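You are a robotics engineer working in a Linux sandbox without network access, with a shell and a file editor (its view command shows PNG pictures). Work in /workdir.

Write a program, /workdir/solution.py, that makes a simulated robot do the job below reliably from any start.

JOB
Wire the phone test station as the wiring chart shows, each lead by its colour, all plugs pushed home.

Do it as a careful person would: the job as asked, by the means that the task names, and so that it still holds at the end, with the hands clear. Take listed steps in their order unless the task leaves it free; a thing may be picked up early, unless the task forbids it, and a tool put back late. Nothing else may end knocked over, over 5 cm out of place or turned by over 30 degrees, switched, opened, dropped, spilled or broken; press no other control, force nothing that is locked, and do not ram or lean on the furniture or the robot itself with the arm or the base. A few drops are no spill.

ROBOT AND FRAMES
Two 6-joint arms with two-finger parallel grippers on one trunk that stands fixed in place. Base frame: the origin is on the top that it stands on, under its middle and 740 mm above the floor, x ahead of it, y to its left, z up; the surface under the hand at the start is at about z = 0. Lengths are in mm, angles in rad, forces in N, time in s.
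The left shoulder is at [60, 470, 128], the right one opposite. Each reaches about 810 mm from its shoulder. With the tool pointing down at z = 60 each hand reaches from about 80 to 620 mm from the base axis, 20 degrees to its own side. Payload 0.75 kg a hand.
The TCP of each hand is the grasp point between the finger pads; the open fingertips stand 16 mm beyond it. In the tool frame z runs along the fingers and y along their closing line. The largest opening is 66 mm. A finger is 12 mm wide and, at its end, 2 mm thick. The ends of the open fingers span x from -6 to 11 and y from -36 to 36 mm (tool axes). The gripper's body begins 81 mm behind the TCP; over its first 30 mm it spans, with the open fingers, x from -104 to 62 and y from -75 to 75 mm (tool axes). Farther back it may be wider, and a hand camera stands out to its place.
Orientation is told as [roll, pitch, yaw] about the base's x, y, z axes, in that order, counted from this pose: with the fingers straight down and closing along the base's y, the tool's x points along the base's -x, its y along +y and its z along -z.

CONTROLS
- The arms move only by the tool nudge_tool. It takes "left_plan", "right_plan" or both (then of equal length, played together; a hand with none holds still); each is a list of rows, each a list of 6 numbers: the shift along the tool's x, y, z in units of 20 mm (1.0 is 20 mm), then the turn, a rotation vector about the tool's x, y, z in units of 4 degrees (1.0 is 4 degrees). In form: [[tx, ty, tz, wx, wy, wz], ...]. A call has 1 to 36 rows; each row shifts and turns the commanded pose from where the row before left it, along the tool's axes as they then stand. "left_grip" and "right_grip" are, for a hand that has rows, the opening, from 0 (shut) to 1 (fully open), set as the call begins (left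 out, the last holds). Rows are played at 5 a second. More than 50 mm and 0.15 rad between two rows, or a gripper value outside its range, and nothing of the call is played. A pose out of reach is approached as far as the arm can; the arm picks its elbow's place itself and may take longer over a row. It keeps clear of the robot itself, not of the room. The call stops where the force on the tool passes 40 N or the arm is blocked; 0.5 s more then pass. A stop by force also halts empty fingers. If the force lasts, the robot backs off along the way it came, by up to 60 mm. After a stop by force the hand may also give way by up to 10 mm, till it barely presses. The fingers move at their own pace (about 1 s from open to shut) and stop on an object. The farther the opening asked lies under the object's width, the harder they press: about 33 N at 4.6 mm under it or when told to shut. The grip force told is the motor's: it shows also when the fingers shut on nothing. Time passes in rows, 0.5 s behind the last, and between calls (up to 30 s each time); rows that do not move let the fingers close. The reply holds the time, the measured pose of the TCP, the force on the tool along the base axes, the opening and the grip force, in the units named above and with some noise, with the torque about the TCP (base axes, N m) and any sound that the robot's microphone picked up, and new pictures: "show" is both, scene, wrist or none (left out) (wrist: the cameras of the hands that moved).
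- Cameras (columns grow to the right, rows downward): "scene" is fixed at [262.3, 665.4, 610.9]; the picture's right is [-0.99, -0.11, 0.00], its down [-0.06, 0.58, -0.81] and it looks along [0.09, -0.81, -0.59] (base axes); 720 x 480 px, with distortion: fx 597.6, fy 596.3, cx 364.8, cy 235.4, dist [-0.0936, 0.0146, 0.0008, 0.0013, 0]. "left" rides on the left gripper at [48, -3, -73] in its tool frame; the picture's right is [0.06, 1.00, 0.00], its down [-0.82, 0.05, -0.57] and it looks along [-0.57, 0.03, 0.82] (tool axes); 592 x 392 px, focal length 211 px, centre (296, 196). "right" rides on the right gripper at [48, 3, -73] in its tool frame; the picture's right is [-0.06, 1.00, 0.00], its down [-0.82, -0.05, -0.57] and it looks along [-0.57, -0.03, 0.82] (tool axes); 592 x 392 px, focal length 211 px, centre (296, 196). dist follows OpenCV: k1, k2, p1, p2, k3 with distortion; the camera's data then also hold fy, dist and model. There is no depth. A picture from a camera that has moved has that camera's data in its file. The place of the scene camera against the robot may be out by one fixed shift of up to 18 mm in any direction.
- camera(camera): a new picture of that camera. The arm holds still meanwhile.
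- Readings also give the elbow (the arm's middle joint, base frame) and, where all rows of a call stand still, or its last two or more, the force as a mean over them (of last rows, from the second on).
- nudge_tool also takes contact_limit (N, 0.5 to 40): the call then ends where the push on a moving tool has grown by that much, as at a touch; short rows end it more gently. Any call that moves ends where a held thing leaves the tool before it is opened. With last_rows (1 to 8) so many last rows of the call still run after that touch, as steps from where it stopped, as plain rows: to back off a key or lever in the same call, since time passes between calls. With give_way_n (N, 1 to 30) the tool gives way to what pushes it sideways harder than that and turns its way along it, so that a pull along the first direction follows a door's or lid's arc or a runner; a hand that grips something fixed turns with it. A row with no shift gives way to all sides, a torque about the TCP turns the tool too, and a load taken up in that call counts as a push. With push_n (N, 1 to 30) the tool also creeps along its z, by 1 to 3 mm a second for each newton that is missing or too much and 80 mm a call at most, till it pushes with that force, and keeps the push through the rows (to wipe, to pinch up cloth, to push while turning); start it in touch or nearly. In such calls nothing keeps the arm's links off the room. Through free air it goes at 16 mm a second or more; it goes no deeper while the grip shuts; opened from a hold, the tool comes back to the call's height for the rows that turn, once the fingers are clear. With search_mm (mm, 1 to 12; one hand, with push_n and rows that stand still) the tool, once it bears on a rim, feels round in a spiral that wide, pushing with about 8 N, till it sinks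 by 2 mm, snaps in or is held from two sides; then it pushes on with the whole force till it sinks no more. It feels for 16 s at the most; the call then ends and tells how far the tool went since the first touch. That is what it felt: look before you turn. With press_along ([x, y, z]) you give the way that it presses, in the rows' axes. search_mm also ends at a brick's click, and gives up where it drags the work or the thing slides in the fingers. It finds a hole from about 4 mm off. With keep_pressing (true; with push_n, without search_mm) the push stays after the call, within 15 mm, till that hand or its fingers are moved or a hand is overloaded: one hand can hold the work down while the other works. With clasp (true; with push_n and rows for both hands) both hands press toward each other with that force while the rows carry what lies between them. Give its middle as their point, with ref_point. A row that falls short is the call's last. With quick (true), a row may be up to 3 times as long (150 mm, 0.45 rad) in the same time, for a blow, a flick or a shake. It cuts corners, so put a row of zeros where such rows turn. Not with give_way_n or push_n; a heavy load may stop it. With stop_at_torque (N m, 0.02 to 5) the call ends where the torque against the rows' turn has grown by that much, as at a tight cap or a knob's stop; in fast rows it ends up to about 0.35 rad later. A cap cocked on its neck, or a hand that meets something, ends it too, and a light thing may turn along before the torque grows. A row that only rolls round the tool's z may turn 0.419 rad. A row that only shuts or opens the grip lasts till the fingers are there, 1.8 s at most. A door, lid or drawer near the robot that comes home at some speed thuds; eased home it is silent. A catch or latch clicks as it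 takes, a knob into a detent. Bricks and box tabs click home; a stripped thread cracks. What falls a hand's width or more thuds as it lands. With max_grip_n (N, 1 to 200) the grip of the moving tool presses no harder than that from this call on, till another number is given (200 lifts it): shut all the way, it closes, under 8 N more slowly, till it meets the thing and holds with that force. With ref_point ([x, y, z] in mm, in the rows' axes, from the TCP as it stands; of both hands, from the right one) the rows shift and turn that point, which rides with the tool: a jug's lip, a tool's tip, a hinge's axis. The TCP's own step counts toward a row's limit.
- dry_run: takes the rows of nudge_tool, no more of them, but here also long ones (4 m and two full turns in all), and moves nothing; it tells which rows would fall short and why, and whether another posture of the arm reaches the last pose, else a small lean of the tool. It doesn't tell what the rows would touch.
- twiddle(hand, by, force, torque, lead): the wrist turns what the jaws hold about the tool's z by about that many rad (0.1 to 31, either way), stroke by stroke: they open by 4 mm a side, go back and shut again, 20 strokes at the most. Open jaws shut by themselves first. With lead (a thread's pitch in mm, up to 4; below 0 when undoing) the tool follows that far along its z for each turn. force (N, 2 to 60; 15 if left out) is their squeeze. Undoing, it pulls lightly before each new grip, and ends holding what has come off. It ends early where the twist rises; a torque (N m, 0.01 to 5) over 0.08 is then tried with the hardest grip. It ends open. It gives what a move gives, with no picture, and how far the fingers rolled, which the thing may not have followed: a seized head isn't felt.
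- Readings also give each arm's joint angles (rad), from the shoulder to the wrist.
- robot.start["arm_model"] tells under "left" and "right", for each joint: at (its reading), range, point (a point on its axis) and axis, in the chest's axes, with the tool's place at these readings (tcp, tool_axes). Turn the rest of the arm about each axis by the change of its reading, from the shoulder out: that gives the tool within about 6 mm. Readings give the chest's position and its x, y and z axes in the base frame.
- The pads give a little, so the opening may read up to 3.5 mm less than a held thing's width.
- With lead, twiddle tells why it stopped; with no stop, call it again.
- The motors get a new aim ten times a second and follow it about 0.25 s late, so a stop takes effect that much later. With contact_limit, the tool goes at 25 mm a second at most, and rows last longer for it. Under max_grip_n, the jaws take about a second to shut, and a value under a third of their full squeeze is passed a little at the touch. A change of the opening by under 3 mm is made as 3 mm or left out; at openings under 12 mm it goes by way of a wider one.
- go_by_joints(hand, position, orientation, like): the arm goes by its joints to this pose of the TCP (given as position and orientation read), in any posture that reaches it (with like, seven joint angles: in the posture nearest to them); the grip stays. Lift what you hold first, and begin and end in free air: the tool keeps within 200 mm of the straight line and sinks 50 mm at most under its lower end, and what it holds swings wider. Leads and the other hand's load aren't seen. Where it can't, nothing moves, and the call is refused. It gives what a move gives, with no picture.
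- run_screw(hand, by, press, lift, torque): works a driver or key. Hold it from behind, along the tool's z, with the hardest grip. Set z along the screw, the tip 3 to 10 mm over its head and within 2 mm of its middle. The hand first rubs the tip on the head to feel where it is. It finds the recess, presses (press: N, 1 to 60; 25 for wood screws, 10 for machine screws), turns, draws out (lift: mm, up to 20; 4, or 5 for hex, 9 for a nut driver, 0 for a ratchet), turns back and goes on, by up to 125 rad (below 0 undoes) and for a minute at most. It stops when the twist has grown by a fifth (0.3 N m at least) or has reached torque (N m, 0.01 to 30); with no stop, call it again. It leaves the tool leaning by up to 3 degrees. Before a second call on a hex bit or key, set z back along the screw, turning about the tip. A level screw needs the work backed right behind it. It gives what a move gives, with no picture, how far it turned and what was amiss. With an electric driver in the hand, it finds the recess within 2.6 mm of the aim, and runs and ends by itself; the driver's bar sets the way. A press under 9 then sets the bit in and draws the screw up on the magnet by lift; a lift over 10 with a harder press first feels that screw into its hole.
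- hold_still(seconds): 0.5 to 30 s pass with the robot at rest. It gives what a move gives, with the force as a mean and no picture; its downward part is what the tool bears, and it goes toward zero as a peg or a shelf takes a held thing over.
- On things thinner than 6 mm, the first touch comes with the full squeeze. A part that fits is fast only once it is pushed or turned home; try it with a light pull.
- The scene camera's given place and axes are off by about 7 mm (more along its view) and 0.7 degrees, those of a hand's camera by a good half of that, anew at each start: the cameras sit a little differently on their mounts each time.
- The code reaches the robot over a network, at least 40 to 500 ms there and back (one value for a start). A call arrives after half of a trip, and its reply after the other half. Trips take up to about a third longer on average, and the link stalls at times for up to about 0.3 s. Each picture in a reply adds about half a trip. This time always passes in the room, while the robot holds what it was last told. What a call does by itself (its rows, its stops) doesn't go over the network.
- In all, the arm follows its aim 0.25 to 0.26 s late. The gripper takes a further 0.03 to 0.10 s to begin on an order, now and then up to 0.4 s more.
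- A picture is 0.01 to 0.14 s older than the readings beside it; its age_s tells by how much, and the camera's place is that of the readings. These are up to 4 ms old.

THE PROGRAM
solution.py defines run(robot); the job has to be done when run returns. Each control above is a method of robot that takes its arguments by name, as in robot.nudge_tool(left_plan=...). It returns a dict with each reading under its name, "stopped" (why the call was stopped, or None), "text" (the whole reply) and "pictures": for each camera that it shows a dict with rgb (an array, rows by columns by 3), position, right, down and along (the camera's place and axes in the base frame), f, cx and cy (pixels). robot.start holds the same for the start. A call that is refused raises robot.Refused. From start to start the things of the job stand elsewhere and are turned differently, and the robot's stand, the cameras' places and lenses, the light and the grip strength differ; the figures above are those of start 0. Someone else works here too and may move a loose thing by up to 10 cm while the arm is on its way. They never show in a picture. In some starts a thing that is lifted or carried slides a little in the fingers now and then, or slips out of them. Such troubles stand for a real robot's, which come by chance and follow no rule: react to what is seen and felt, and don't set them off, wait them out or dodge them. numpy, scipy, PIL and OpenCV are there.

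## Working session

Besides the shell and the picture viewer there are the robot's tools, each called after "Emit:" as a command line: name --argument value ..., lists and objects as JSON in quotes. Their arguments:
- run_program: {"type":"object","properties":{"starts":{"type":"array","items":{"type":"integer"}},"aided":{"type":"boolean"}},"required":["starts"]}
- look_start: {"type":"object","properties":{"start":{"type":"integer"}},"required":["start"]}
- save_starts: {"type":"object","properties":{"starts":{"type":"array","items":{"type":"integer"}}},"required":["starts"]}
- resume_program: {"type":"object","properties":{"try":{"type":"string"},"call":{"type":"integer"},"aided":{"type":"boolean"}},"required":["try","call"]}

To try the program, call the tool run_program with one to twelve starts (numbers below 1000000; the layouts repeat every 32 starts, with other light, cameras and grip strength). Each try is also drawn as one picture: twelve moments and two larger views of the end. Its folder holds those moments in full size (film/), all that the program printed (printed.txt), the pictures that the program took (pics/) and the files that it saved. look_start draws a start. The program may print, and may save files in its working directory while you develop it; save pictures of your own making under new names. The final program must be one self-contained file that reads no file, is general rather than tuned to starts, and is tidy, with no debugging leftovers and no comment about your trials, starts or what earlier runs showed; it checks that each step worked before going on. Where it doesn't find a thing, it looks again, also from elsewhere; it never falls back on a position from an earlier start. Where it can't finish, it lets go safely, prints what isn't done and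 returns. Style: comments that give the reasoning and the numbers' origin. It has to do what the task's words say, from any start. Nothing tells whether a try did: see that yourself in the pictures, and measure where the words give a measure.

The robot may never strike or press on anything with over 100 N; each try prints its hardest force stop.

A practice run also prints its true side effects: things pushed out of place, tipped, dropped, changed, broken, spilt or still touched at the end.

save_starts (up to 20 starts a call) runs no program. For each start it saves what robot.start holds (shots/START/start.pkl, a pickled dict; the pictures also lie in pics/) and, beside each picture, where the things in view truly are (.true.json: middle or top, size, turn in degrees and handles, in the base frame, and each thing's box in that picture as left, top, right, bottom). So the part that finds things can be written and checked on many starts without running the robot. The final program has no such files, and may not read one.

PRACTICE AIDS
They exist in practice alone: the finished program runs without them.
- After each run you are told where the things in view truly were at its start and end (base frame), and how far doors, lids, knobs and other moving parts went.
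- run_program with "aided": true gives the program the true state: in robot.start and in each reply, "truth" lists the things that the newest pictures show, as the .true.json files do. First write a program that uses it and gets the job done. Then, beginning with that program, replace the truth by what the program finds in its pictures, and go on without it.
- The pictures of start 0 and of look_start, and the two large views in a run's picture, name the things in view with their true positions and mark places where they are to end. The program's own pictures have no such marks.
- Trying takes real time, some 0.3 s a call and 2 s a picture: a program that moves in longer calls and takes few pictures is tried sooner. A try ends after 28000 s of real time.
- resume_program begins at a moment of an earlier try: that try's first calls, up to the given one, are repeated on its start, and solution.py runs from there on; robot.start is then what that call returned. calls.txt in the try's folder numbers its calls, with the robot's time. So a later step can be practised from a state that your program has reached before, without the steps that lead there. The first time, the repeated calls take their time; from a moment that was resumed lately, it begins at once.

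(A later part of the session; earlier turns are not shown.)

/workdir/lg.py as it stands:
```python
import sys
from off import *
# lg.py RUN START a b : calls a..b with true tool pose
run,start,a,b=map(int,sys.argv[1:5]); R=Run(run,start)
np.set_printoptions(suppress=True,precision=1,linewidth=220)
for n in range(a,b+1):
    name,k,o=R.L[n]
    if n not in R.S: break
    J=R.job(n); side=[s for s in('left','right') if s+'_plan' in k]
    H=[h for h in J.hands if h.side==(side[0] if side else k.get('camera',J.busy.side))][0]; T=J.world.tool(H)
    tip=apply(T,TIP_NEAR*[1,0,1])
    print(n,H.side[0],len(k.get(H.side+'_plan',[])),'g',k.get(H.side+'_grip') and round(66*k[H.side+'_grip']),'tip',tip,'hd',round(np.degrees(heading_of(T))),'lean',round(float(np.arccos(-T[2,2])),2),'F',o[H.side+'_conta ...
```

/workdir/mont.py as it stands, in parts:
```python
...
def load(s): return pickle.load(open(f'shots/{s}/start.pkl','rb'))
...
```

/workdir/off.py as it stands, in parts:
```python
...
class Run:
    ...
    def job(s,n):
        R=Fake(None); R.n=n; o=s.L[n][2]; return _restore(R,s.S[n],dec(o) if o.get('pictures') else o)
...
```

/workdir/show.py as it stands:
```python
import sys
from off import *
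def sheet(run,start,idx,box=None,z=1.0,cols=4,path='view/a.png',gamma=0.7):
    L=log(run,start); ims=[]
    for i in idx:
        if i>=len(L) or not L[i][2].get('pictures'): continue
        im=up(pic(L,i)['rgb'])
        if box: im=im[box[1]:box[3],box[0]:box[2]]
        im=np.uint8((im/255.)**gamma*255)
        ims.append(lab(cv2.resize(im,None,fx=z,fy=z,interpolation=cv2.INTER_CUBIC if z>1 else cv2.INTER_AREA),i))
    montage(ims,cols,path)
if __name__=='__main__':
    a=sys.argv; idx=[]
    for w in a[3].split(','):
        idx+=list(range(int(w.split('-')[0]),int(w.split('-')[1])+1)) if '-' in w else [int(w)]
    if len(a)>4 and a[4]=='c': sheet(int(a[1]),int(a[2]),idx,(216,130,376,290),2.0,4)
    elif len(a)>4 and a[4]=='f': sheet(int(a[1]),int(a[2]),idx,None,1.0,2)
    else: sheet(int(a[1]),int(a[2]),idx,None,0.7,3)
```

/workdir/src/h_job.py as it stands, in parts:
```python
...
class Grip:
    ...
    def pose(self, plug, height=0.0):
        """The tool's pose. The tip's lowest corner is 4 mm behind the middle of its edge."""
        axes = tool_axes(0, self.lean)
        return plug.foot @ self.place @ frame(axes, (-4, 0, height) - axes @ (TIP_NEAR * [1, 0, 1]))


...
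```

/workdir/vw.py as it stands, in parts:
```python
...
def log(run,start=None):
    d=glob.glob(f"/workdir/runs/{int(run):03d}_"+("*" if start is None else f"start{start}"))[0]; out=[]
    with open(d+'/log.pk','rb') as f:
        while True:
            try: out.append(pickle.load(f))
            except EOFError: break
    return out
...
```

View /workdir/view/a.png

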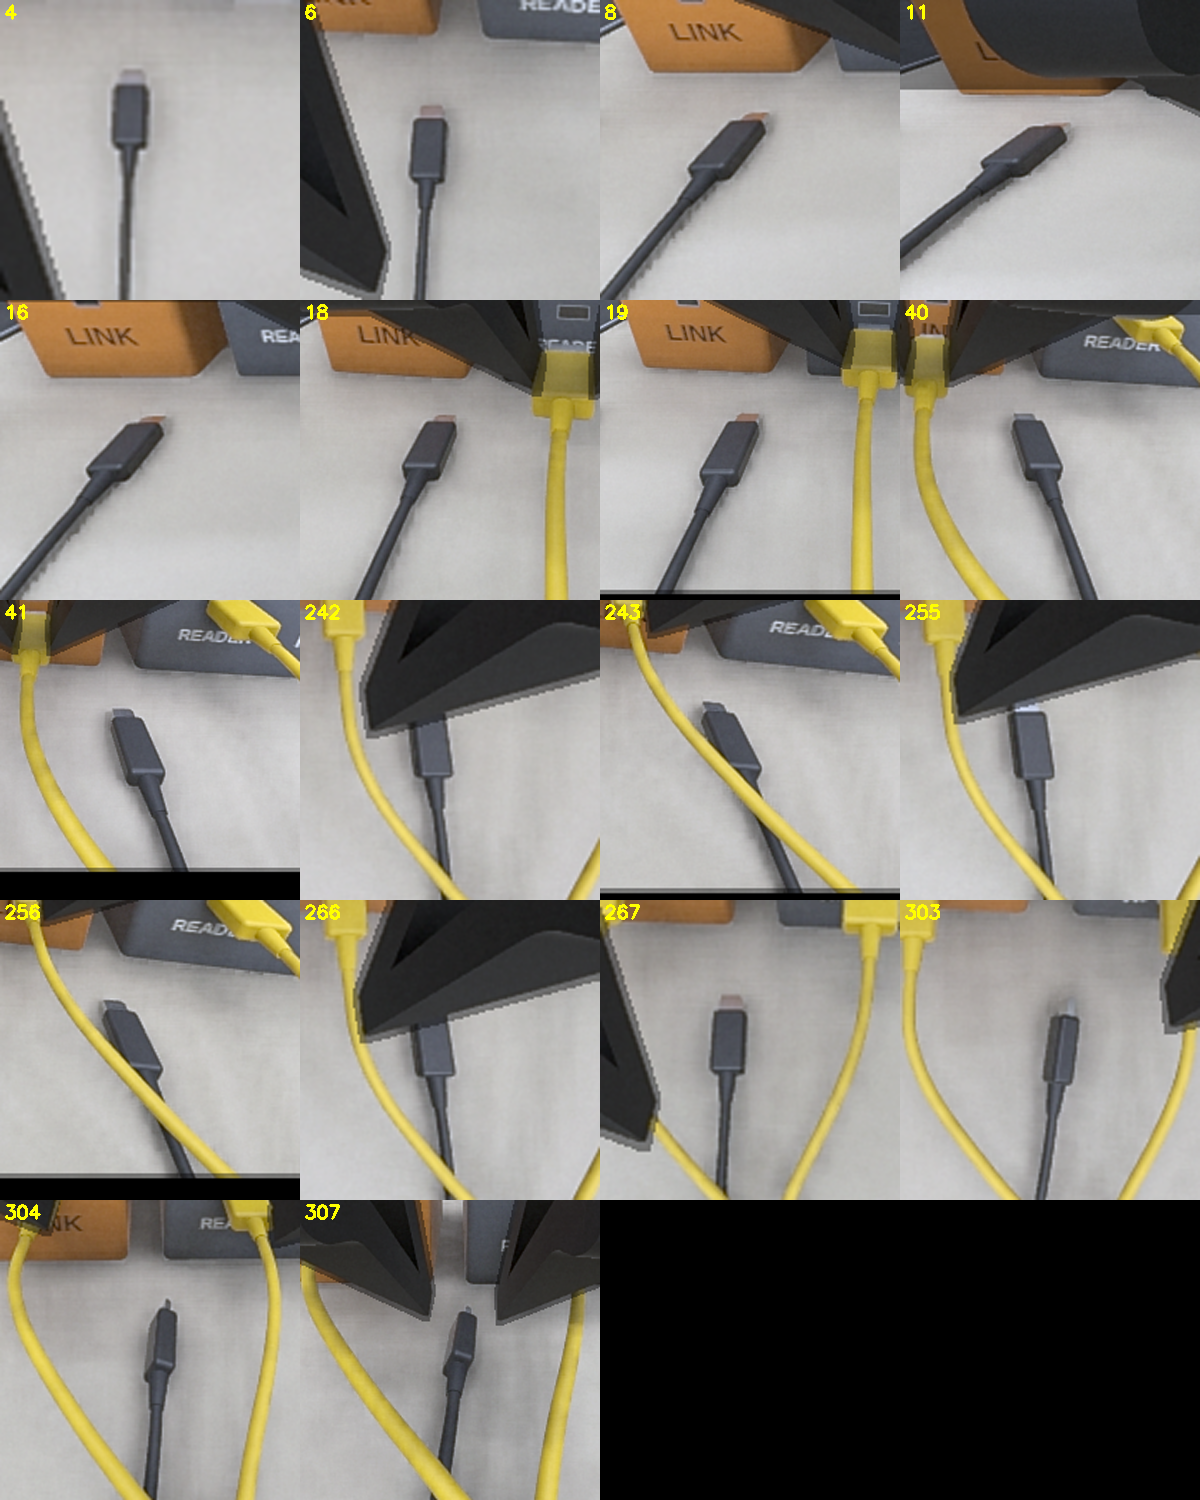

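```bash
cd /workdir && grep -v "saw\|nose\|push " runs/020_start0/notes.txt | cut -c1-120 | sed -n '/^129 /,/^197 /p' | grep "look\|^[0-9]\|spot\|shift\|pull\|SETB"; python3 show.py 20 0 129,146,158,174,175,197,226,273,276
```

```text
129 black pink phone [402. 132.] 27 merit 0.84 crossed 17 None
   shift grip left 0.05 [-39.   0.] 3.9 41
   spot [363.  30.] 0
   pull 30
   look 144 right [363.  30.] (179, 211)
   look 146 left [356.  74.] (77, 92)
146 black pink phone [355.  73.] -7 merit 0.7 crossed 61 None
   shift grip left 0.05 [-88.  31.] 9.7 41
   spot [333. -45.] 0
   pull 24
SETBACK 155 the fingers are 0.0 mm apart on a thing 3.5 mm wide
   look 158 left [355.  73.] (94, 110)
158 black pink phone [354.  73.] -9 merit 0.71 crossed 61 None
   shift grip left 0.05 [-51.   2.] 12.7 41
   spot [334. -45.] 0
   pull 24
   look 174 right [334. -45.] (100, 108)
174 black pink phone [321. -41.] -21 merit 0.92 crossed 0 ('right', 0.5)
   pull 6
   look 197 right [ 258. -108.] (84, 87)
197 red meter OUT [ 264. -105.] 9 merit 0.91 crossed 0 ('right', 0.5)
```

View /workdir/view/a.png

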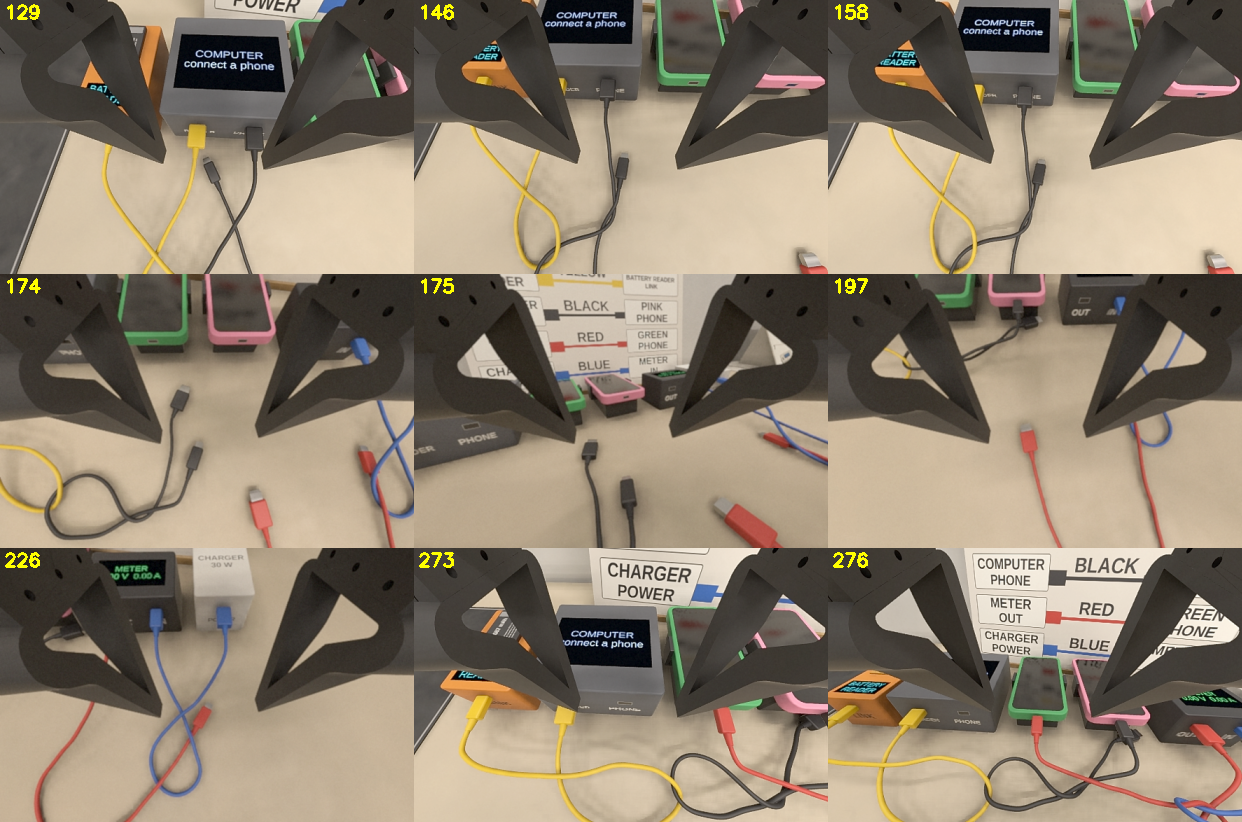

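```bash
cd /workdir && cat lay.py; cat > lay2.py <<'EOF'
import json,pickle,numpy as np,cv2
out=[]
for s in range(32):
    st=pickle.load(open(f'shots/{s}/start.pkl','rb')); p=st['pictures']['scene']
    import glob
    T={}
    for f in glob.glob(f'shots/{s}/pics/*.true.json'):
        d=json.load(open(f)); d=d if isinstance(d,list) else d.get('things',d)
        for t in d: T[t['name']]=t
    rgb=p['rgb'].astype(float); m=(rgb[...,0]>rgb[...,1]*1.45)&(rgb[...,1]>rgb[...,2]*1.7)&(rgb[...,0]>90)
    m=cv2.morphologyEx(np.uint8(m),cv2.MORPH_OPEN,np.ones((7,7))); m[:250]=0
    v,u=np.nonzero(m); d=np.array(p['along'])+(np.median(u)-p['cx'])/p['f']*np.array(p['right'])+(np.median(v)-p['cy'])/p['f']*np.array(p['down'])
    q=np.array(p['position'])+d*(35-p['position'][2])/d[2]
    cx=T['wiring chart']['middle'][0]; face=340 if cx<583 else 390 if cx<635 else 440
    g=50*round((q[1]-250)/50)
    r={k[0].upper().replace('B','K' if k=='black' else 'B')+e[0]:T[f'{e} {k} plug']['middle'] for k in('black','yellow','blue','red') for e in('wide','narrow') if f'{e} {k} plug' in T}
    print(s,face,g,int(q[1]),' '.join(f'{k}({face-v[0]:.0f},{v[1]-g:.0f})' for k,v in r.items()))
EOF
python3 lay2.py
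```

```text
import json,glob,numpy as np
for d in sorted(glob.glob('shots/*'),key=lambda s:int(s.split('/')[1])):
    T={}
    for f in glob.glob(d+'/pics/*.true.json')+glob.glob(d+'/*.true.json'):
        j=json.load(open(f)); j=j if isinstance(j,list) else j.get('things',j)
        for t in j: T[t['name']]=t
    P={k:v for k,v in T.items() if 'plug' in k}
    print(d[6:],' '.join(f"{'K' if 'black' in k else k.split()[1][0].upper()}{k[0]}({v['centre'][0]:.0f},{v['centre'][1]:.0f},{v['yaw']+90:.0f})" for k,v in sorted(P.items(),key=lambda kv:-kv[1]['centre'][1])), [round(c) for c in T.get('wiring chart',{}).get('centre',[0,0])[:2]])Traceback (most recent call last):
  File "/workdir/lay2.py", line 14, in <module>
    cx=T['wiring chart']['middle'][0]; face=340 if cx<583 else 390 if cx<635 else 440
       ~~~~~~~~~~~~~~~~~^^^^^^^^^^
KeyError: 'middle'
```

```bash
cd /workdir && sed -n '/^76 blue/,/^193 /p' runs/020_start4/notes.txt | grep -v "saw\|nose" | cut -c1-120 | head -50; python3 lg.py 20 4 380 384; python3 lg.py 20 4 398 404
```

```text
76 blue charger POWER [195. 150.] 70 merit 0.8 crossed 86 ('right', 0.5)
   pull 6
   hover 78 0.62 [ 0.4  2.7  0.2  0.2  6.4 -0.1] (62, 69)
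   close 81 0.69 [-0.6  1.2 -0.4  1.  -1.4  8.4]
   down [-0.2  2.2  0.6]
   shut 84 17.4 [ 3.2  1.5 -0.2]
   free 85 301 0.0
   held 86 0.45 [-0.3  0.1  0.  -0.  -1.9  0.7] rough 2236 [-0.   0.1 -1.6]
   socket 87 0.97 (26, 34) [-0.   0.4  0.5]
   socket 88 0.95 (32, 39) [ 0.  -0.3 -0.2]
   peck (0, 0)
      load 90 [ 2.5 -1.3  0.6] [-7.4, -0.2, -1.7] None
      wiggle [ 2.6 -0.5  0.8] [-5.7, -1.4, -0.2] None
      push 9 [ 2.5 -0.4  0.7] [-11.3, -2.7, 0.1]  None
      push 13 [ 2.6 -0.4  0.7] [-18.1, -3.3, 2.3]  None
      push 17 [ 2.6 -0.4  0.7] [-19.8, -0.3, -0.4]  None
      push 21 [ 2.7 -0.4  0.6] [-27.1, -1.8, 3.3]  None
      push 25 [ 4.7 -0.6  1.1] [-31.0, -2.1, 1.2]  None
      push 29 [ 4.9 -0.6  1.1] [-34.2, -3.0, 3.0]  None
   press 98  [ 4.9 -0.4  1.1] [-1.8, 0.8, -1.2]
   peck (0, 0)
      load 101 [ 5.1 -1.9  2.7] [-2.2, -1.0, 0.6] None
      wiggle [5.1 0.5 3. ] [-5.8, -0.6, 1.7] None
   press 103  [5.1 0.2 3. ] [-1.1, 0.4, 0.1]
   peck (0, 1.1)
      load 106 [ 5.1 -2.5  2.3] [-2.1, -0.9, 1.4] None
      wiggle [ 4.9 -0.6  2. ] [-3.5, 0.2, 0.0] None
   press 108  [ 4.2 -0.9  1.6] [0.9, -0.3, -1.4]
   peck (0, -1.1)
      load 113 [ 4.9 -1.8  2.1] [-4.7, -1.2, 0.8] None
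      wiggle [ 5.5 -0.2  1. ] [-2.6, 1.8, -2.6] None
   press 115  [ 4.5 -0.4  0.5] [-0.7, 1.0, -0.8]
   held 117 0.64 [-1.4 -0.3 -0.4  0.   0.6 -0.5] rough 2383 [-1.4 -0.4  0.4]
   socket 118 0.97 (26, 32) [ 0. -0. -0.]
   socket 119 0.94 (30, 37) [-0.   0.1 -0.1]
   peck (0, 0)
      load 121 [ 3.7 -0.3  1.7] [-5.8, -1.2, 0.2] None
      wiggle [3.7 2.6 1.7] [-4.3, 0.6, 0.2] None
   press 123  [3.3 0.9 0.7] [-0.9, -0.5, -0.3]
   peck (1, 0)
      load 126 [ 3.7 -0.8  1.1] [-5.5, -0.1, -1.2] None
      wiggle [3.6 1.  1.4] [-7.2, -1.3, 0.7] None
   press 128  [3.4 0.2 0.6] [1.2, 0.9, 0.4]
   peck (-1, 0)
      load 131 [ 3.8 -2.7  0.7] [-5.9, -1.0, -1.4] None
      wiggle [ 3.7 -0.1  0.1] [-5.3, -0.8, -1.9] None
   press 133  [ 3.4  0.7 -0. ] [-0.2, 0.6, -0.7]
   held 135 0.77 [-0.  -0.3  0.   0.  -0.1 -0.4] rough 2430 [-0.2 -0.  -0.4]
   socket 136 0.97 (25, 31) [-0.   0.   0.1]
   socket 137 0.96 (28, 33) [ 0.  -0.1 -0.2]
380 l 5 g None tip [309.2 150.3   8.1] hd -47 lean 0.58 F [-6.2, 2.2, 17.4] w 23.9 0.0   
381 l 2 g None tip [310.6 148.3   7.3] hd -47 lean 0.59 F [-10.4, 6.1, 23.6] w 23.4 0.1   
382 l 5 g 0.0 tip [310.8 146.2   7.2] hd -47 lean 0.59 F [-4.6, 2.6, 18.5] w 15.6 32.4   
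383 l 3 g 28 tip [308.4 144.    7.8] hd -47 lean 0.59 F [-0.4, 0.1, 1.9] w 27.8 0.0   
384 l 5 g None tip [308.4 145.1  13.3] hd -49 lean 0.64 F [-1.3, -4.4, -1.5] w 27.3 0.1   
398 r 5 g 66 tip [ 314.6 -268.3   91.8] hd 0 lean 0.31 F [2.0, 1.3, -0.5] w 65.8 0.1 P  
399 r 8 g None tip [ 277.8 -420.1  202.9] hd 0 lean 0.1 F [2.2, 0.7, 0.2] w 65.8 0.0   
400 l 24 g 66 tip [291.8 134.   15.1] hd -52 lean 0.66 F [-11.1, -6.2, -2.7] w 64.2 0.0 P  
401 l 25 g 66 tip [291.8 134.1  15. ] hd -53 lean 0.66 F [-9.8, -7.1, -4.2] w 64.0 0.0 P  
402 l 25 g 66 tip [291.8 133.9  14.9] hd -53 lean 0.66 F [-9.7, -7.0, -3.5] w 64.2 0.0 P  
403 l 25 g 66 tip [291.8 133.9  14.8] hd -53 lean 0.66 F [-10.2, -7.6, -3.0] w 64.2 0.1 P  
404 l 26 g 66 tip [291.8 134.   14.8] hd -53 lean 0.66 F [-8.8, -6.6, -4.4] w 64.2 0.0 P  
```

```bash
cd /workdir && sed -i "s/'middle'/'centre'/g" lay2.py && python3 lay2.py; python3 show.py 20 4 76,77,81,85,86,88,385,400,404
```

```text
0 440 0 254 Kw(49,204) Kn(41,134) Yw(102,67) Yn(113,-2) Bw(65,-82) Bn(32,-144) Rw(180,-106) Rn(179,-176)
1 340 50 287 Kw(70,249) Kn(93,183) Yw(99,79) Yn(104,10) Bw(72,-125) Bn(39,-188) Rw(115,-228) Rn(91,-294)
2 340 50 301 Kw(52,249) Kn(63,180) Yw(38,112) Yn(52,43) Bw(43,-19) Bn(37,-89) Rw(137,-242) Rn(97,-300)
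3 340 50 275 Kw(61,285) Kn(71,215) Yw(138,111) Yn(123,42) Bw(69,-102) Bn(79,-171) Rw(124,-231) Rn(114,-300)
numpy/_core/fromnumeric.py:3860: RuntimeWarning: Mean of empty slice.
  return _methods._mean(a, axis=axis, dtype=dtype,
numpy/_core/_methods.py:144: RuntimeWarning: invalid value encountered in scalar divide
  ret = ret.dtype.type(ret / rcount)
Traceback (most recent call last):
  File "/workdir/lay2.py", line 15, in <module>
    g=50*round((q[1]-250)/50)
         ~~~~~^^^^^^^^^^^^^^^
ValueError: cannot convert float NaN to integer
```

View /workdir/view/a.png

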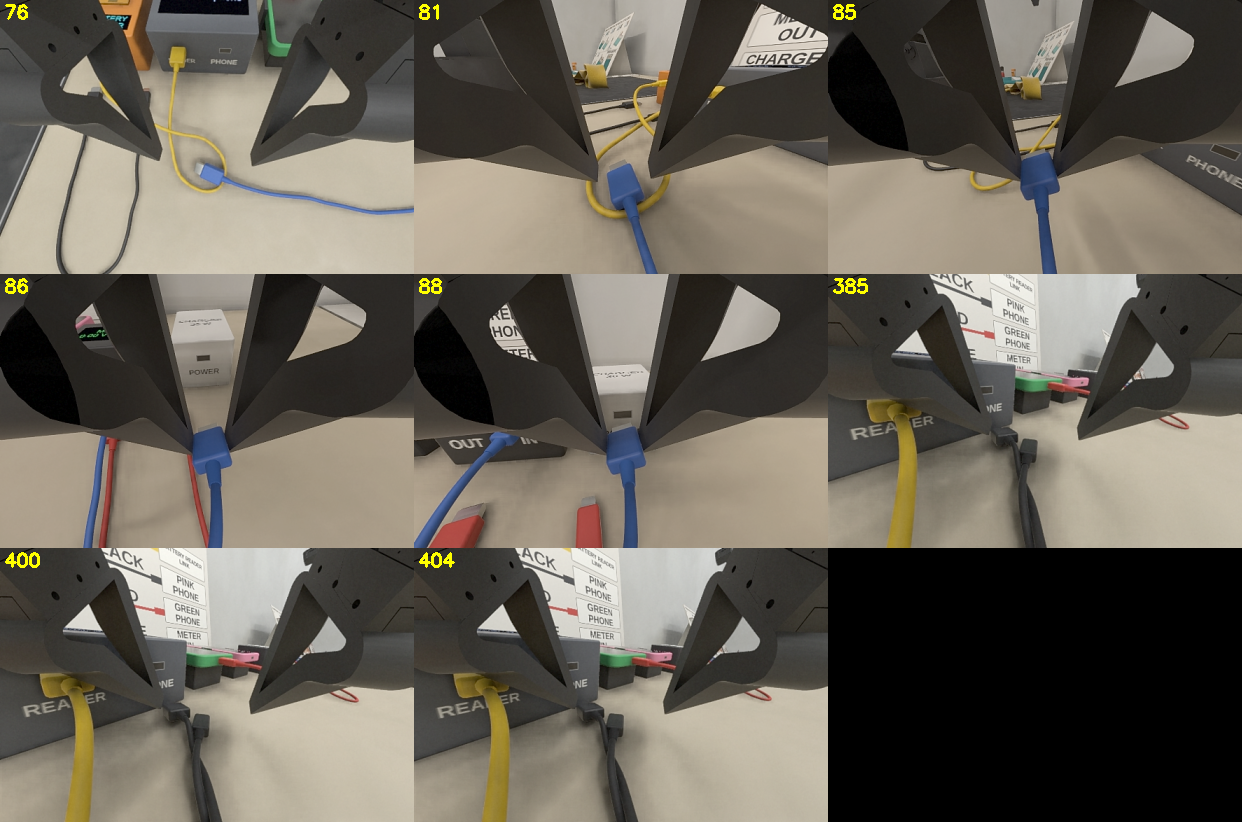

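```bash
cd /workdir && sed -i "s/m\[:250\]=0/m[:150]=0/; s/rgb\[...,0\]>rgb\[...,1\]\*1.45/rgb[...,0]>rgb[...,1]*1.35/; s/rgb\[...,2\]\*1.7/rgb[...,2]*1.5/;s/>90)/>60)/" lay2.py && python3 lay2.py 2>&1 | tail -34; python3 - <<'EOF'
from off import *
R=Run(20,4)
for n in (382,383,384,385,386,387,400,401):
    name,k,o=R.L[n]; J=R.job(n); H=J.hands[0]
    print(n,len(k['left_plan']),np.sum(k['left_plan'],0)[:3]*20,'aim',R.S[n]['hands'][0]['aim'][:3,3],'pose',H.pose[:3,3],'sag',H.sag*1000,o['left_contact_force'],o['t'],[l for l in o['text'].split('\n') if not l.startswith(('left_','right_','t:','chest','pict'))][:3])
EOF
```

```text
0 440 0 250 Kw(49,204) Kn(41,134) Yw(102,67) Yn(113,-2) Bw(65,-82) Bn(32,-144) Rw(180,-106) Rn(179,-176)
1 340 50 290 Kw(70,249) Kn(93,183) Yw(99,79) Yn(104,10) Bw(72,-125) Bn(39,-188) Rw(115,-228) Rn(91,-294)
2 340 50 300 Kw(52,249) Kn(63,180) Yw(38,112) Yn(52,43) Bw(43,-19) Bn(37,-89) Rw(137,-242) Rn(97,-300)
3 340 50 278 Kw(61,285) Kn(71,215) Yw(138,111) Yn(123,42) Bw(69,-102) Bn(79,-171) Rw(124,-231) Rn(114,-300)
4 340 0 251 Kw(53,316) Kn(50,246) Yw(74,124) Yn(82,55) Bw(141,82) Bn(163,14) Rw(55,-171) Rn(58,-241)
5 440 0 231 Kw(71,292) Kn(39,230) Yw(117,136) Yn(135,67) Bw(149,3) Bn(170,-64) Rw(168,-118) Rn(169,-188)
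6 390 100 350 Kw(110,194) Kn(129,127) Yw(96,84) Yn(122,19) Bw(14,-76) Bn(35,-143) Rw(70,-211) Rn(85,-279)
7 340 0 259 Kw(57,299) Kn(78,232) Yw(42,135) Yn(78,76) Bw(59,-39) Bn(60,-109) Rw(203,-135) Rn(175,-200)
8 390 100 335 Kw(58,183) Kn(89,121) Yw(72,39) Yn(54,-29) Bw(133,-91) Bn(95,-150) Rw(182,-178) Rn(201,-251)
9 340 100 345 Kw(77,206) Kn(85,137) Yw(93,78) Yn(124,16) Bw(37,-2) Bn(47,-71) Rw(41,-175) Rn(44,-244)
10 390 0 244 Kw(63,179) Kn(98,119) Yw(81,38) Yn(74,-32) Bw(133,-19) Bn(144,-89) Rw(86,-193) Rn(124,-253)
11 340 100 349 Kw(86,195) Kn(93,125) Yw(43,25) Yn(82,-33) Bw(116,-119) Bn(92,-184) Rw(104,-267) Rn(111,-329)
12 440 -50 182 Kw(72,255) Kn(42,192) Yw(55,56) Yn(98,0) Bw(105,-53) Bn(140,-114) Rw(159,-181) Rn(200,-239)
13 340 0 244 Kw(95,271) Kn(77,203) Yw(104,86) Yn(74,23) Bw(32,-65) Bn(47,-128) Rw(39,-187) Rn(84,-238)
14 340 0 249 Kw(101,284) Kn(157,231) Yw(90,145) Yn(122,85) Bw(25,-28) Bn(62,-87) Rw(132,-127) Rn(112,-194)
15 340 50 277 Kw(105,275) Kn(84,209) Yw(148,57) Yn(172,-9) Bw(137,-85) Bn(108,-150) Rw(209,-168) Rn(226,-240)
16 340 0 269 Kw(106,255) Kn(110,185) Yw(99,117) Yn(91,48) Bw(135,-6) Bn(99,-66) Rw(71,-178) Rn(50,-245)
17 440 0 259 Kw(72,218) Kn(89,159) Yw(104,96) Yn(111,44) Bw(116,-43) Bn(82,-105) Rw(148,-93) Rn(161,-161)
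18 440 0 225 Kw(67,237) Kn(87,170) Yw(25,92) Yn(58,30) Bw(163,101) Bn(158,28) Rw(118,-127) Rn(121,-197)
19 390 50 281 Kw(79,254) Kn(97,186) Yw(91,71) Yn(125,10) Bw(134,-36) Bn(163,-100) Rw(144,-165) Rn(160,-233)
20 440 0 274 Kw(98,248) Kn(141,192) Yw(97,103) Yn(148,29) Bw(172,72) Bn(167,1) Rw(127,-108) Rn(137,-177)
21 440 50 311 Kw(66,187) Kn(107,131) Yw(44,80) Yn(65,13) Bw(145,40) Bn(152,-30) Rw(158,-100) Rn(129,-163)
22 340 50 299 Kw(151,278) Kn(114,219) Yw(97,128) Yn(79,61) Bw(232,79) Bn(254,12) Rw(147,-182) Rn(151,-252)
23 340 0 230 Kw(111,202) Kn(127,134) Yw(156,77) Yn(192,16) Bw(62,10) Bn(84,-57) Rw(176,-177) Rn(141,-237)
24 440 50 278 Kw(80,219) Kn(123,164) Yw(110,80) Yn(72,21) Bw(77,-56) Bn(43,-117) Rw(154,-193) Rn(119,-254)
25 340 0 273 Kw(85,250) Kn(51,189) Yw(109,87) Yn(77,25) Bw(72,-74) Bn(51,-141) Rw(162,-100) Rn(183,-167)
26 390 0 246 Kw(55,225) Kn(92,165) Yw(57,58) Yn(16,1) Bw(95,-62) Bn(119,-128) Rw(63,-202) Rn(68,-272)
27 340 50 311 Kw(75,175) Kn(76,105) Yw(98,47) Yn(86,-22) Bw(125,-88) Bn(87,-147) Rw(118,-258) Rn(101,-308)
28 390 0 270 Kw(80,228) Kn(103,162) Yw(76,58) Yn(68,-11) Bw(178,-21) Bn(162,-89) Rw(128,-185) Rn(92,-246)
29 340 0 256 Kw(104,224) Kn(88,156) Yw(105,114) Yn(108,44) Bw(84,-15) Bn(78,-85) Rw(139,-60) Rn(121,-128)
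30 390 -50 209 Kw(86,291) Kn(122,231) Yw(85,160) Yn(106,93) Bw(102,26) Bn(79,-40) Rw(158,-44) Rn(139,-111)
31 390 50 281 Kw(103,145) Kn(99,75) Yw(96,17) Yn(109,-52) Bw(120,-96) Bn(90,-159) Rw(187,-149) Rn(188,-219)
382 5 [0. 0. 0.] aim [306.79 155.66   8.98] pose [307.8 144.8  26.4] sag [-45.46   4.71  -4.49  -7.55  13.66   5.99] [-4.6, 2.6, 18.5] 770.2 ["left joints allow a turn about the tool's z of: [3.491, -2.618]", 'stops so far: 3, the hardest at 52 N']
383 3 [0. 0. 0.] aim [306.79 155.66   8.98] pose [305.6 142.8  27. ] sag [-45.46   4.71  -4.49  -7.55  13.66   5.99] [-0.4, 0.1, 1.9] 772.4 ["left hand out of reach, approached as far as the arm can: row 1 (row 1: the arm can't take that pose from this posture; short by 0.0 mm and 0.07 rad)", "left joints allow a turn about the tool's z of: [3.491, -2.793]", 'stops so far: 3, the hardest at 52 N']
384 5 [-46.23  10.45 -60.41] aim [319.4  158.22  84.08] pose [306.6 146.2  32.4] sag [-45.46   4.71  -4.49  -7.55  13.66   5.99] [-1.3, -4.4, -1.5] 773.7 ["left hand out of reach, approached as far as the arm can: row 1 (row 1: the arm can't take that pose from this posture; short by 10.0 mm and 0.052 rad)", "left joints allow a turn about the tool's z of: [2.967, -4.014]", 'stops so far: 3, the hardest at 52 N']
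385 17 [  4.61 145.73 -11.59] aim [350.71 307.79  76.36] pose [290.2 136.1  32.8] sag [-45.46   4.71  -4.49  -7.55  13.66   5.99] [-10.6, -5.9, 1.4] 775.2 ["left hand out of reach, approached as far as the arm can: row 1 (row 1: the arm can't take that pose from this posture; short by 9.0 mm and 0.052 rad)", "left joints allow a turn about the tool's z of: [2.793, -4.363]", 'stops so far: 3, the hardest at 52 N']
386 25 [13.9   8.39 -4.64] aim [324.59 332.    76.03] pose [290.5 136.2  32.6] sag [-45.46   4.71  -4.49  -7.55  13.66   5.99] [-12.0, -6.2, 0.7] 776.4 ["left hand out of reach, approached as far as the arm can: row 1 (row 1: the arm can't take that pose from this posture; short by 17.0 mm and 0.14 rad)", "left joints allow a turn about the tool's z of: [2.793, -4.887]", 'stops so far: 3, the hardest at 52 N']
387 25 [-36.69 -46.63  10.9 ] aim [327.17 282.14  75.68] pose [290.5 136.3  32.7] sag [-45.46   4.71  -4.49  -7.55  13.66   5.99] [-11.3, -6.9, 0.5] 777.5 ["left hand out of reach, approached as far as the arm can: row 1 (row 1: the arm can't take that pose from this posture; short by 20.0 mm and 0.14 rad)", "left joints allow a turn about the tool's z of: [2.793, -5.236]", 'stops so far: 3, the hardest at 52 N']
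400 24 [  -8.11 -211.09  173.44] aim [257.18 217.27  75.78] pose [289.7 136.7  33.3] sag [-45.46   4.71  -4.49  -7.55  13.66   5.99] [-11.1, -6.2, -2.7] 796.6 ["left hand out of reach, approached as far as the arm can: row 1 (row 1: the arm can't take that pose from this posture; short by 40.0 mm and 0.14 rad)", "left joints allow a turn about the tool's z of: [3.316, -5.934]", 'stops so far: 3, the hardest at 52 N']
401 25 [-93.97 -27.75  19.72] aim [315.84 163.06  74.89] pose [289.7 136.9  33.1] sag [-45.46   4.71  -4.49  -7.55  13.66   5.99] [-9.8, -7.1, -4.2] 797.8 ["left hand out of reach, approached as far as the arm can: row 1 (row 1: the arm can't take that pose from this posture; short by 8.0 mm and 0.14 rad)", "left joints allow a turn about the tool's z of: [3.316, -6.109]", 'stops so far: 3, the hardest at 52 N']
```

```bash
cd /workdir && python3 - <<'EOF'
from off import *
R=Run(20,4)
for n in list(range(240,384,8))+[380,381,382,383,384,385]:
    name,k,o=R.L[n]; J=R.job(n); H=J.hands[0]
    print(n,'q',H.q,'sag',(H.sag*1000).round(),'out of reach' in o['text'])
import re
for s in range(6):
    L=log(20,s); print(s,[(n,re.findall(r'out of reach.*',o['text'])[0][50:170]) for n,(a,k,o) in enumerate(L) if 'out of reach' in o['text']][:4])
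print([k for k in R.L[384][2]])
EOF
```

```text
240 q [0.96 0.25 1.77 0.21 1.29 0.86] sag [-1.  2. -5. -2.  4.  2.] False
248 q [ 0.91 -0.11  2.62 -0.96  0.51  1.78] sag [ 1.  1. -3. -6.  4.  7.] False
256 q [ 0.91 -0.31  2.54 -0.67  0.72  1.44] sag [-6. -5.  2. -7. -3.  3.] False
264 q [ 0.91 -0.12  2.62 -0.95  0.52  1.78] sag [-8. -4. -4. -1.  0. -3.] False
272 q [ 0.69 -0.1   2.45 -0.08  0.74  0.82] sag [-2. -2. -6.  2.  2. -2.] False
280 q [0.97 0.2  1.84 0.22 1.27 0.87] sag [ 1. -3. -7.  3.  3.  1.] False
288 q [ 1.25  0.08  2.36 -0.59  0.21  0.77] sag [ 4. -4. -8. 11. -0. -7.] False
296 q [ 1.16  0.23  2.02 -0.86  0.78  1.72] sag [-0. -7. -8.  3.  0. -4.] False
304 q [ 1.06 -0.13  2.36 -0.68  0.7   1.42] sag [-0. -1. -9.  3. -2. -4.] False
312 q [ 1.06 -0.1   2.34 -0.68  0.71  1.46] sag [ 3. -0. -7.  2.  0. -2.] False
320 q [ 0.88  0.1   2.23 -0.09  0.76  0.83] sag [ 4. -3. -6. -4.  3.  7.] False
328 q [ 0.25 -0.5   2.08 -0.04  1.43  0.24] sag [  6.   0. -14.  -5.   4.   4.] False
336 q [ 1.21  0.27  2.07 -0.55  0.37  0.86] sag [  1.  -8.  -6.  17.  -4. -12.] False
344 q [ 1.12  0.17  2.15 -0.54  0.38  0.85] sag [-1. -4. -5. -0. -2.  2.] False
352 q [ 1.16  0.13  2.19 -0.75  0.53  1.36] sag [ 3. -0. -6. 15. -1. -6.] False
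360 q [ 1.06  0.15  2.2  -0.47  0.31  0.68] sag [-16.   2.  -7.   6.   4.  -2.] False
368 q [0.79 0.38 1.57 0.2  1.36 0.71] sag [-45.   5.  -4.  -8.  14.   6.] False
376 q [ 0.93  0.09  2.3  -0.22  0.2   0.29] sag [-45.   5.  -4.  -8.  14.   6.] False
380 q [ 0.94  0.12  2.3  -0.31  0.13  0.38] sag [-45.   5.  -4.  -8.  14.   6.] False
381 q [ 0.94  0.13  2.3  -0.36  0.11  0.43] sag [-45.   5.  -4.  -8.  14.   6.] False
382 q [ 0.94  0.13  2.3  -0.28  0.11  0.35] sag [-45.   5.  -4.  -8.  14.   6.] False
383 q [ 0.94  0.13  2.3  -0.24  0.11  0.32] sag [-45.   5.  -4.  -8.  14.   6.] True
384 q [ 0.91  0.11  2.33  0.25  0.05 -0.21] sag [-45.   5.  -4.  -8.  14.   6.] True
385 q [ 0.96  0.1   2.34  0.44  0.05 -0.39] sag [-45.   5.  -4.  -8.  14.   6.] True
0 []
1 []
2 []
3 []
4 [(366, "w 1 (row 1: the arm can't take that pose from this posture; short by 0.0 mm and 0.07 rad)"), (383, "w 1 (row 1: the arm can't take that pose from this posture; short by 0.0 mm and 0.07 rad)"), (384, "w 1 (row 1: the arm can't take that pose from this posture; short by 10.0 mm and 0.052 rad)"), (385, "w 1 (row 1: the arm can't take that pose from this posture; short by 9.0 mm and 0.052 rad)")]
5 []
['stopped', 'text', 't', 'left_position', 'left_orientation', 'left_contact_force', 'left_moment', 'left_gripper_width', 'left_grip_force', 'left_joint angles', 'left_elbow', 'left hand out of reach, approached as far as the arm can', 'right_position', 'right_orientation', 'right_contact_force', 'right_moment', 'right_gripper_width', 'right_grip_force', 'right_joint angles', 'right_elbow', "left joints allow a turn about the tool's z of", 'chest position', 'chest axes', 'stops so far', 'truth', 'pictures']
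```

```bash
cd /workdir; python3 - <<'EOF'
from off import *
L=log(20,5)
print([t for t in L[253][2]['truth'] if 'plug' in t['name']][0])
def track(run,s,name,a=0,b=9999):
    L=log(run,s); last=None; out=[]
    for n,(c,k,o) in enumerate(L):
        for t in o.get('truth') or []:
            if t['name']==name and a<=n<=b and t['centre'][2]>30:
                v=(*t['centre'],t['yaw'])
                if last is None or max(abs(np.subtract(v,last)))>0.9: out.append(f"{n}:{v}"); last=v
    print(s,name,' '.join(out[-7:]))
for nm in('wide yellow plug','narrow yellow plug','narrow blue plug','wide black plug'): track(20,5,nm)
track(20,2,'narrow yellow plug'); track(20,3,'narrow black plug'); track(20,4,'narrow blue plug')
EOF
sed -n '/^28 yellow/,/^71 /p' runs/020_start5/notes.txt | grep "load\|wig\|push\|press\|held"
```

```text
{'name': 'wide yellow plug', 'centre': [429.0, 199.0, 39.0], 'size': [17.0, 9.0, 43.0], 'yaw': -94.0, 'tilt': 92, 'foot_top_z': [34.0, 45.0]}
5 wide yellow plug 22:(425.0, 198.0, 39.0, -90.0) 23:(426.0, 198.0, 39.0, -90.0) 24:(429.0, 198.0, 39.0, -90.0) 37:(429.0, 198.0, 39.0, -91.0) 39:(429.0, 199.0, 39.0, -92.0) 42:(429.0, 199.0, 39.0, -93.0) 189:(429.0, 199.0, 39.0, -94.0)
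5 narrow yellow plug 42:(428.0, 285.0, 39.0, -91.0) 184:(428.0, 285.0, 39.0, -90.0) 185:(428.0, 284.0, 39.0, -88.0) 186:(428.0, 284.0, 39.0, -87.0) 187:(428.0, 284.0, 38.0, -87.0) 188:(428.0, 284.0, 38.0, -86.0) 190:(428.0, 284.0, 39.0, -86.0)
5 narrow blue plug 68:(429.0, -189.0, 40.0, -89.0) 79:(429.0, -189.0, 40.0, -90.0) 80:(429.0, -189.0, 40.0, -89.0) 126:(429.0, -189.0, 39.0, -90.0) 127:(428.0, -191.0, 38.0, -83.0) 128:(428.0, -190.0, 39.0, -86.0) 139:(428.0, -190.0, 39.0, -85.0)
5 wide black plug 206:(424.0, 142.0, 40.0, -90.0) 207:(425.0, 142.0, 40.0, -91.0) 208:(428.0, 142.0, 40.0, -90.0) 209:(429.0, 143.0, 40.0, -91.0) 210:(429.0, 142.0, 40.0, -90.0) 222:(429.0, 142.0, 40.0, -89.0) 223:(429.0, 141.0, 40.0, -85.0)
2 narrow yellow plug 168:(329.0, 284.0, 39.0, -86.0) 169:(329.0, 284.0, 38.0, -86.0) 170:(328.0, 282.0, 38.0, -81.0) 173:(328.0, 282.0, 38.0, -80.0) 174:(328.0, 282.0, 39.0, -80.0) 241:(328.0, 282.0, 39.0, -79.0) 243:(328.0, 282.0, 40.0, -79.0)
3 narrow black plug 278:(329.0, -50.0, 39.0, -90.0) 306:(329.0, -50.0, 40.0, -91.0) 307:(329.0, -50.0, 38.0, -90.0) 310:(328.0, -49.0, 36.0, -95.0) 311:(327.0, -49.0, 37.0, -95.0) 312:(327.0, -47.0, 40.0, -98.0) 313:(327.0, -47.0, 40.0, -100.0)
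4 narrow blue plug 201:(329.0, -189.0, 36.0, -89.0) 202:(329.0, -190.0, 39.0, -85.0) 222:(329.0, -190.0, 39.0, -84.0) 223:(329.0, -191.0, 39.0, -84.0) 227:(329.0, -190.0, 39.0, -84.0) 228:(328.0, -190.0, 39.0, -85.0) 231:(328.0, -190.0, 39.0, -86.0)
   held 37 1.0 [ 0.1  0.  -0.1  0.   1.7  0.2] rough 717 [ 0.3  0.2 -1.6]
      load 41 [-0.6 -0.7  0.5] [-10.6, 1.6, 0.6] None
      wiggle [2.8 0.  0.7] [-12.1, 1.9, 2.2] None
   press 43 snap [2.9 0.1 0.9] [-1.8, -0.1, -1.7]
   held 57 1.0 [ 0.3  0.2 -0.   0.   1.5 -0.6] rough 921 [0.2 0.  0.4]
      load 64 [-0.5  0.5  0.5] [-12.6, -3.2, 3.1] None
      wiggle [ 1.4 -0.2  0.8] [-9.3, -1.1, 2.3] None
      push 9 [ 3.3 -0.1  0.7] [-12.0, -0.9, 0.8]  None
      push 13 [ 4.9 -0.5  0.7] [-17.9, -1.9, 1.1] snap None
   press 68 snap [ 4.9 -0.1  0.7] [-0.2, -0.1, 2.1]
```

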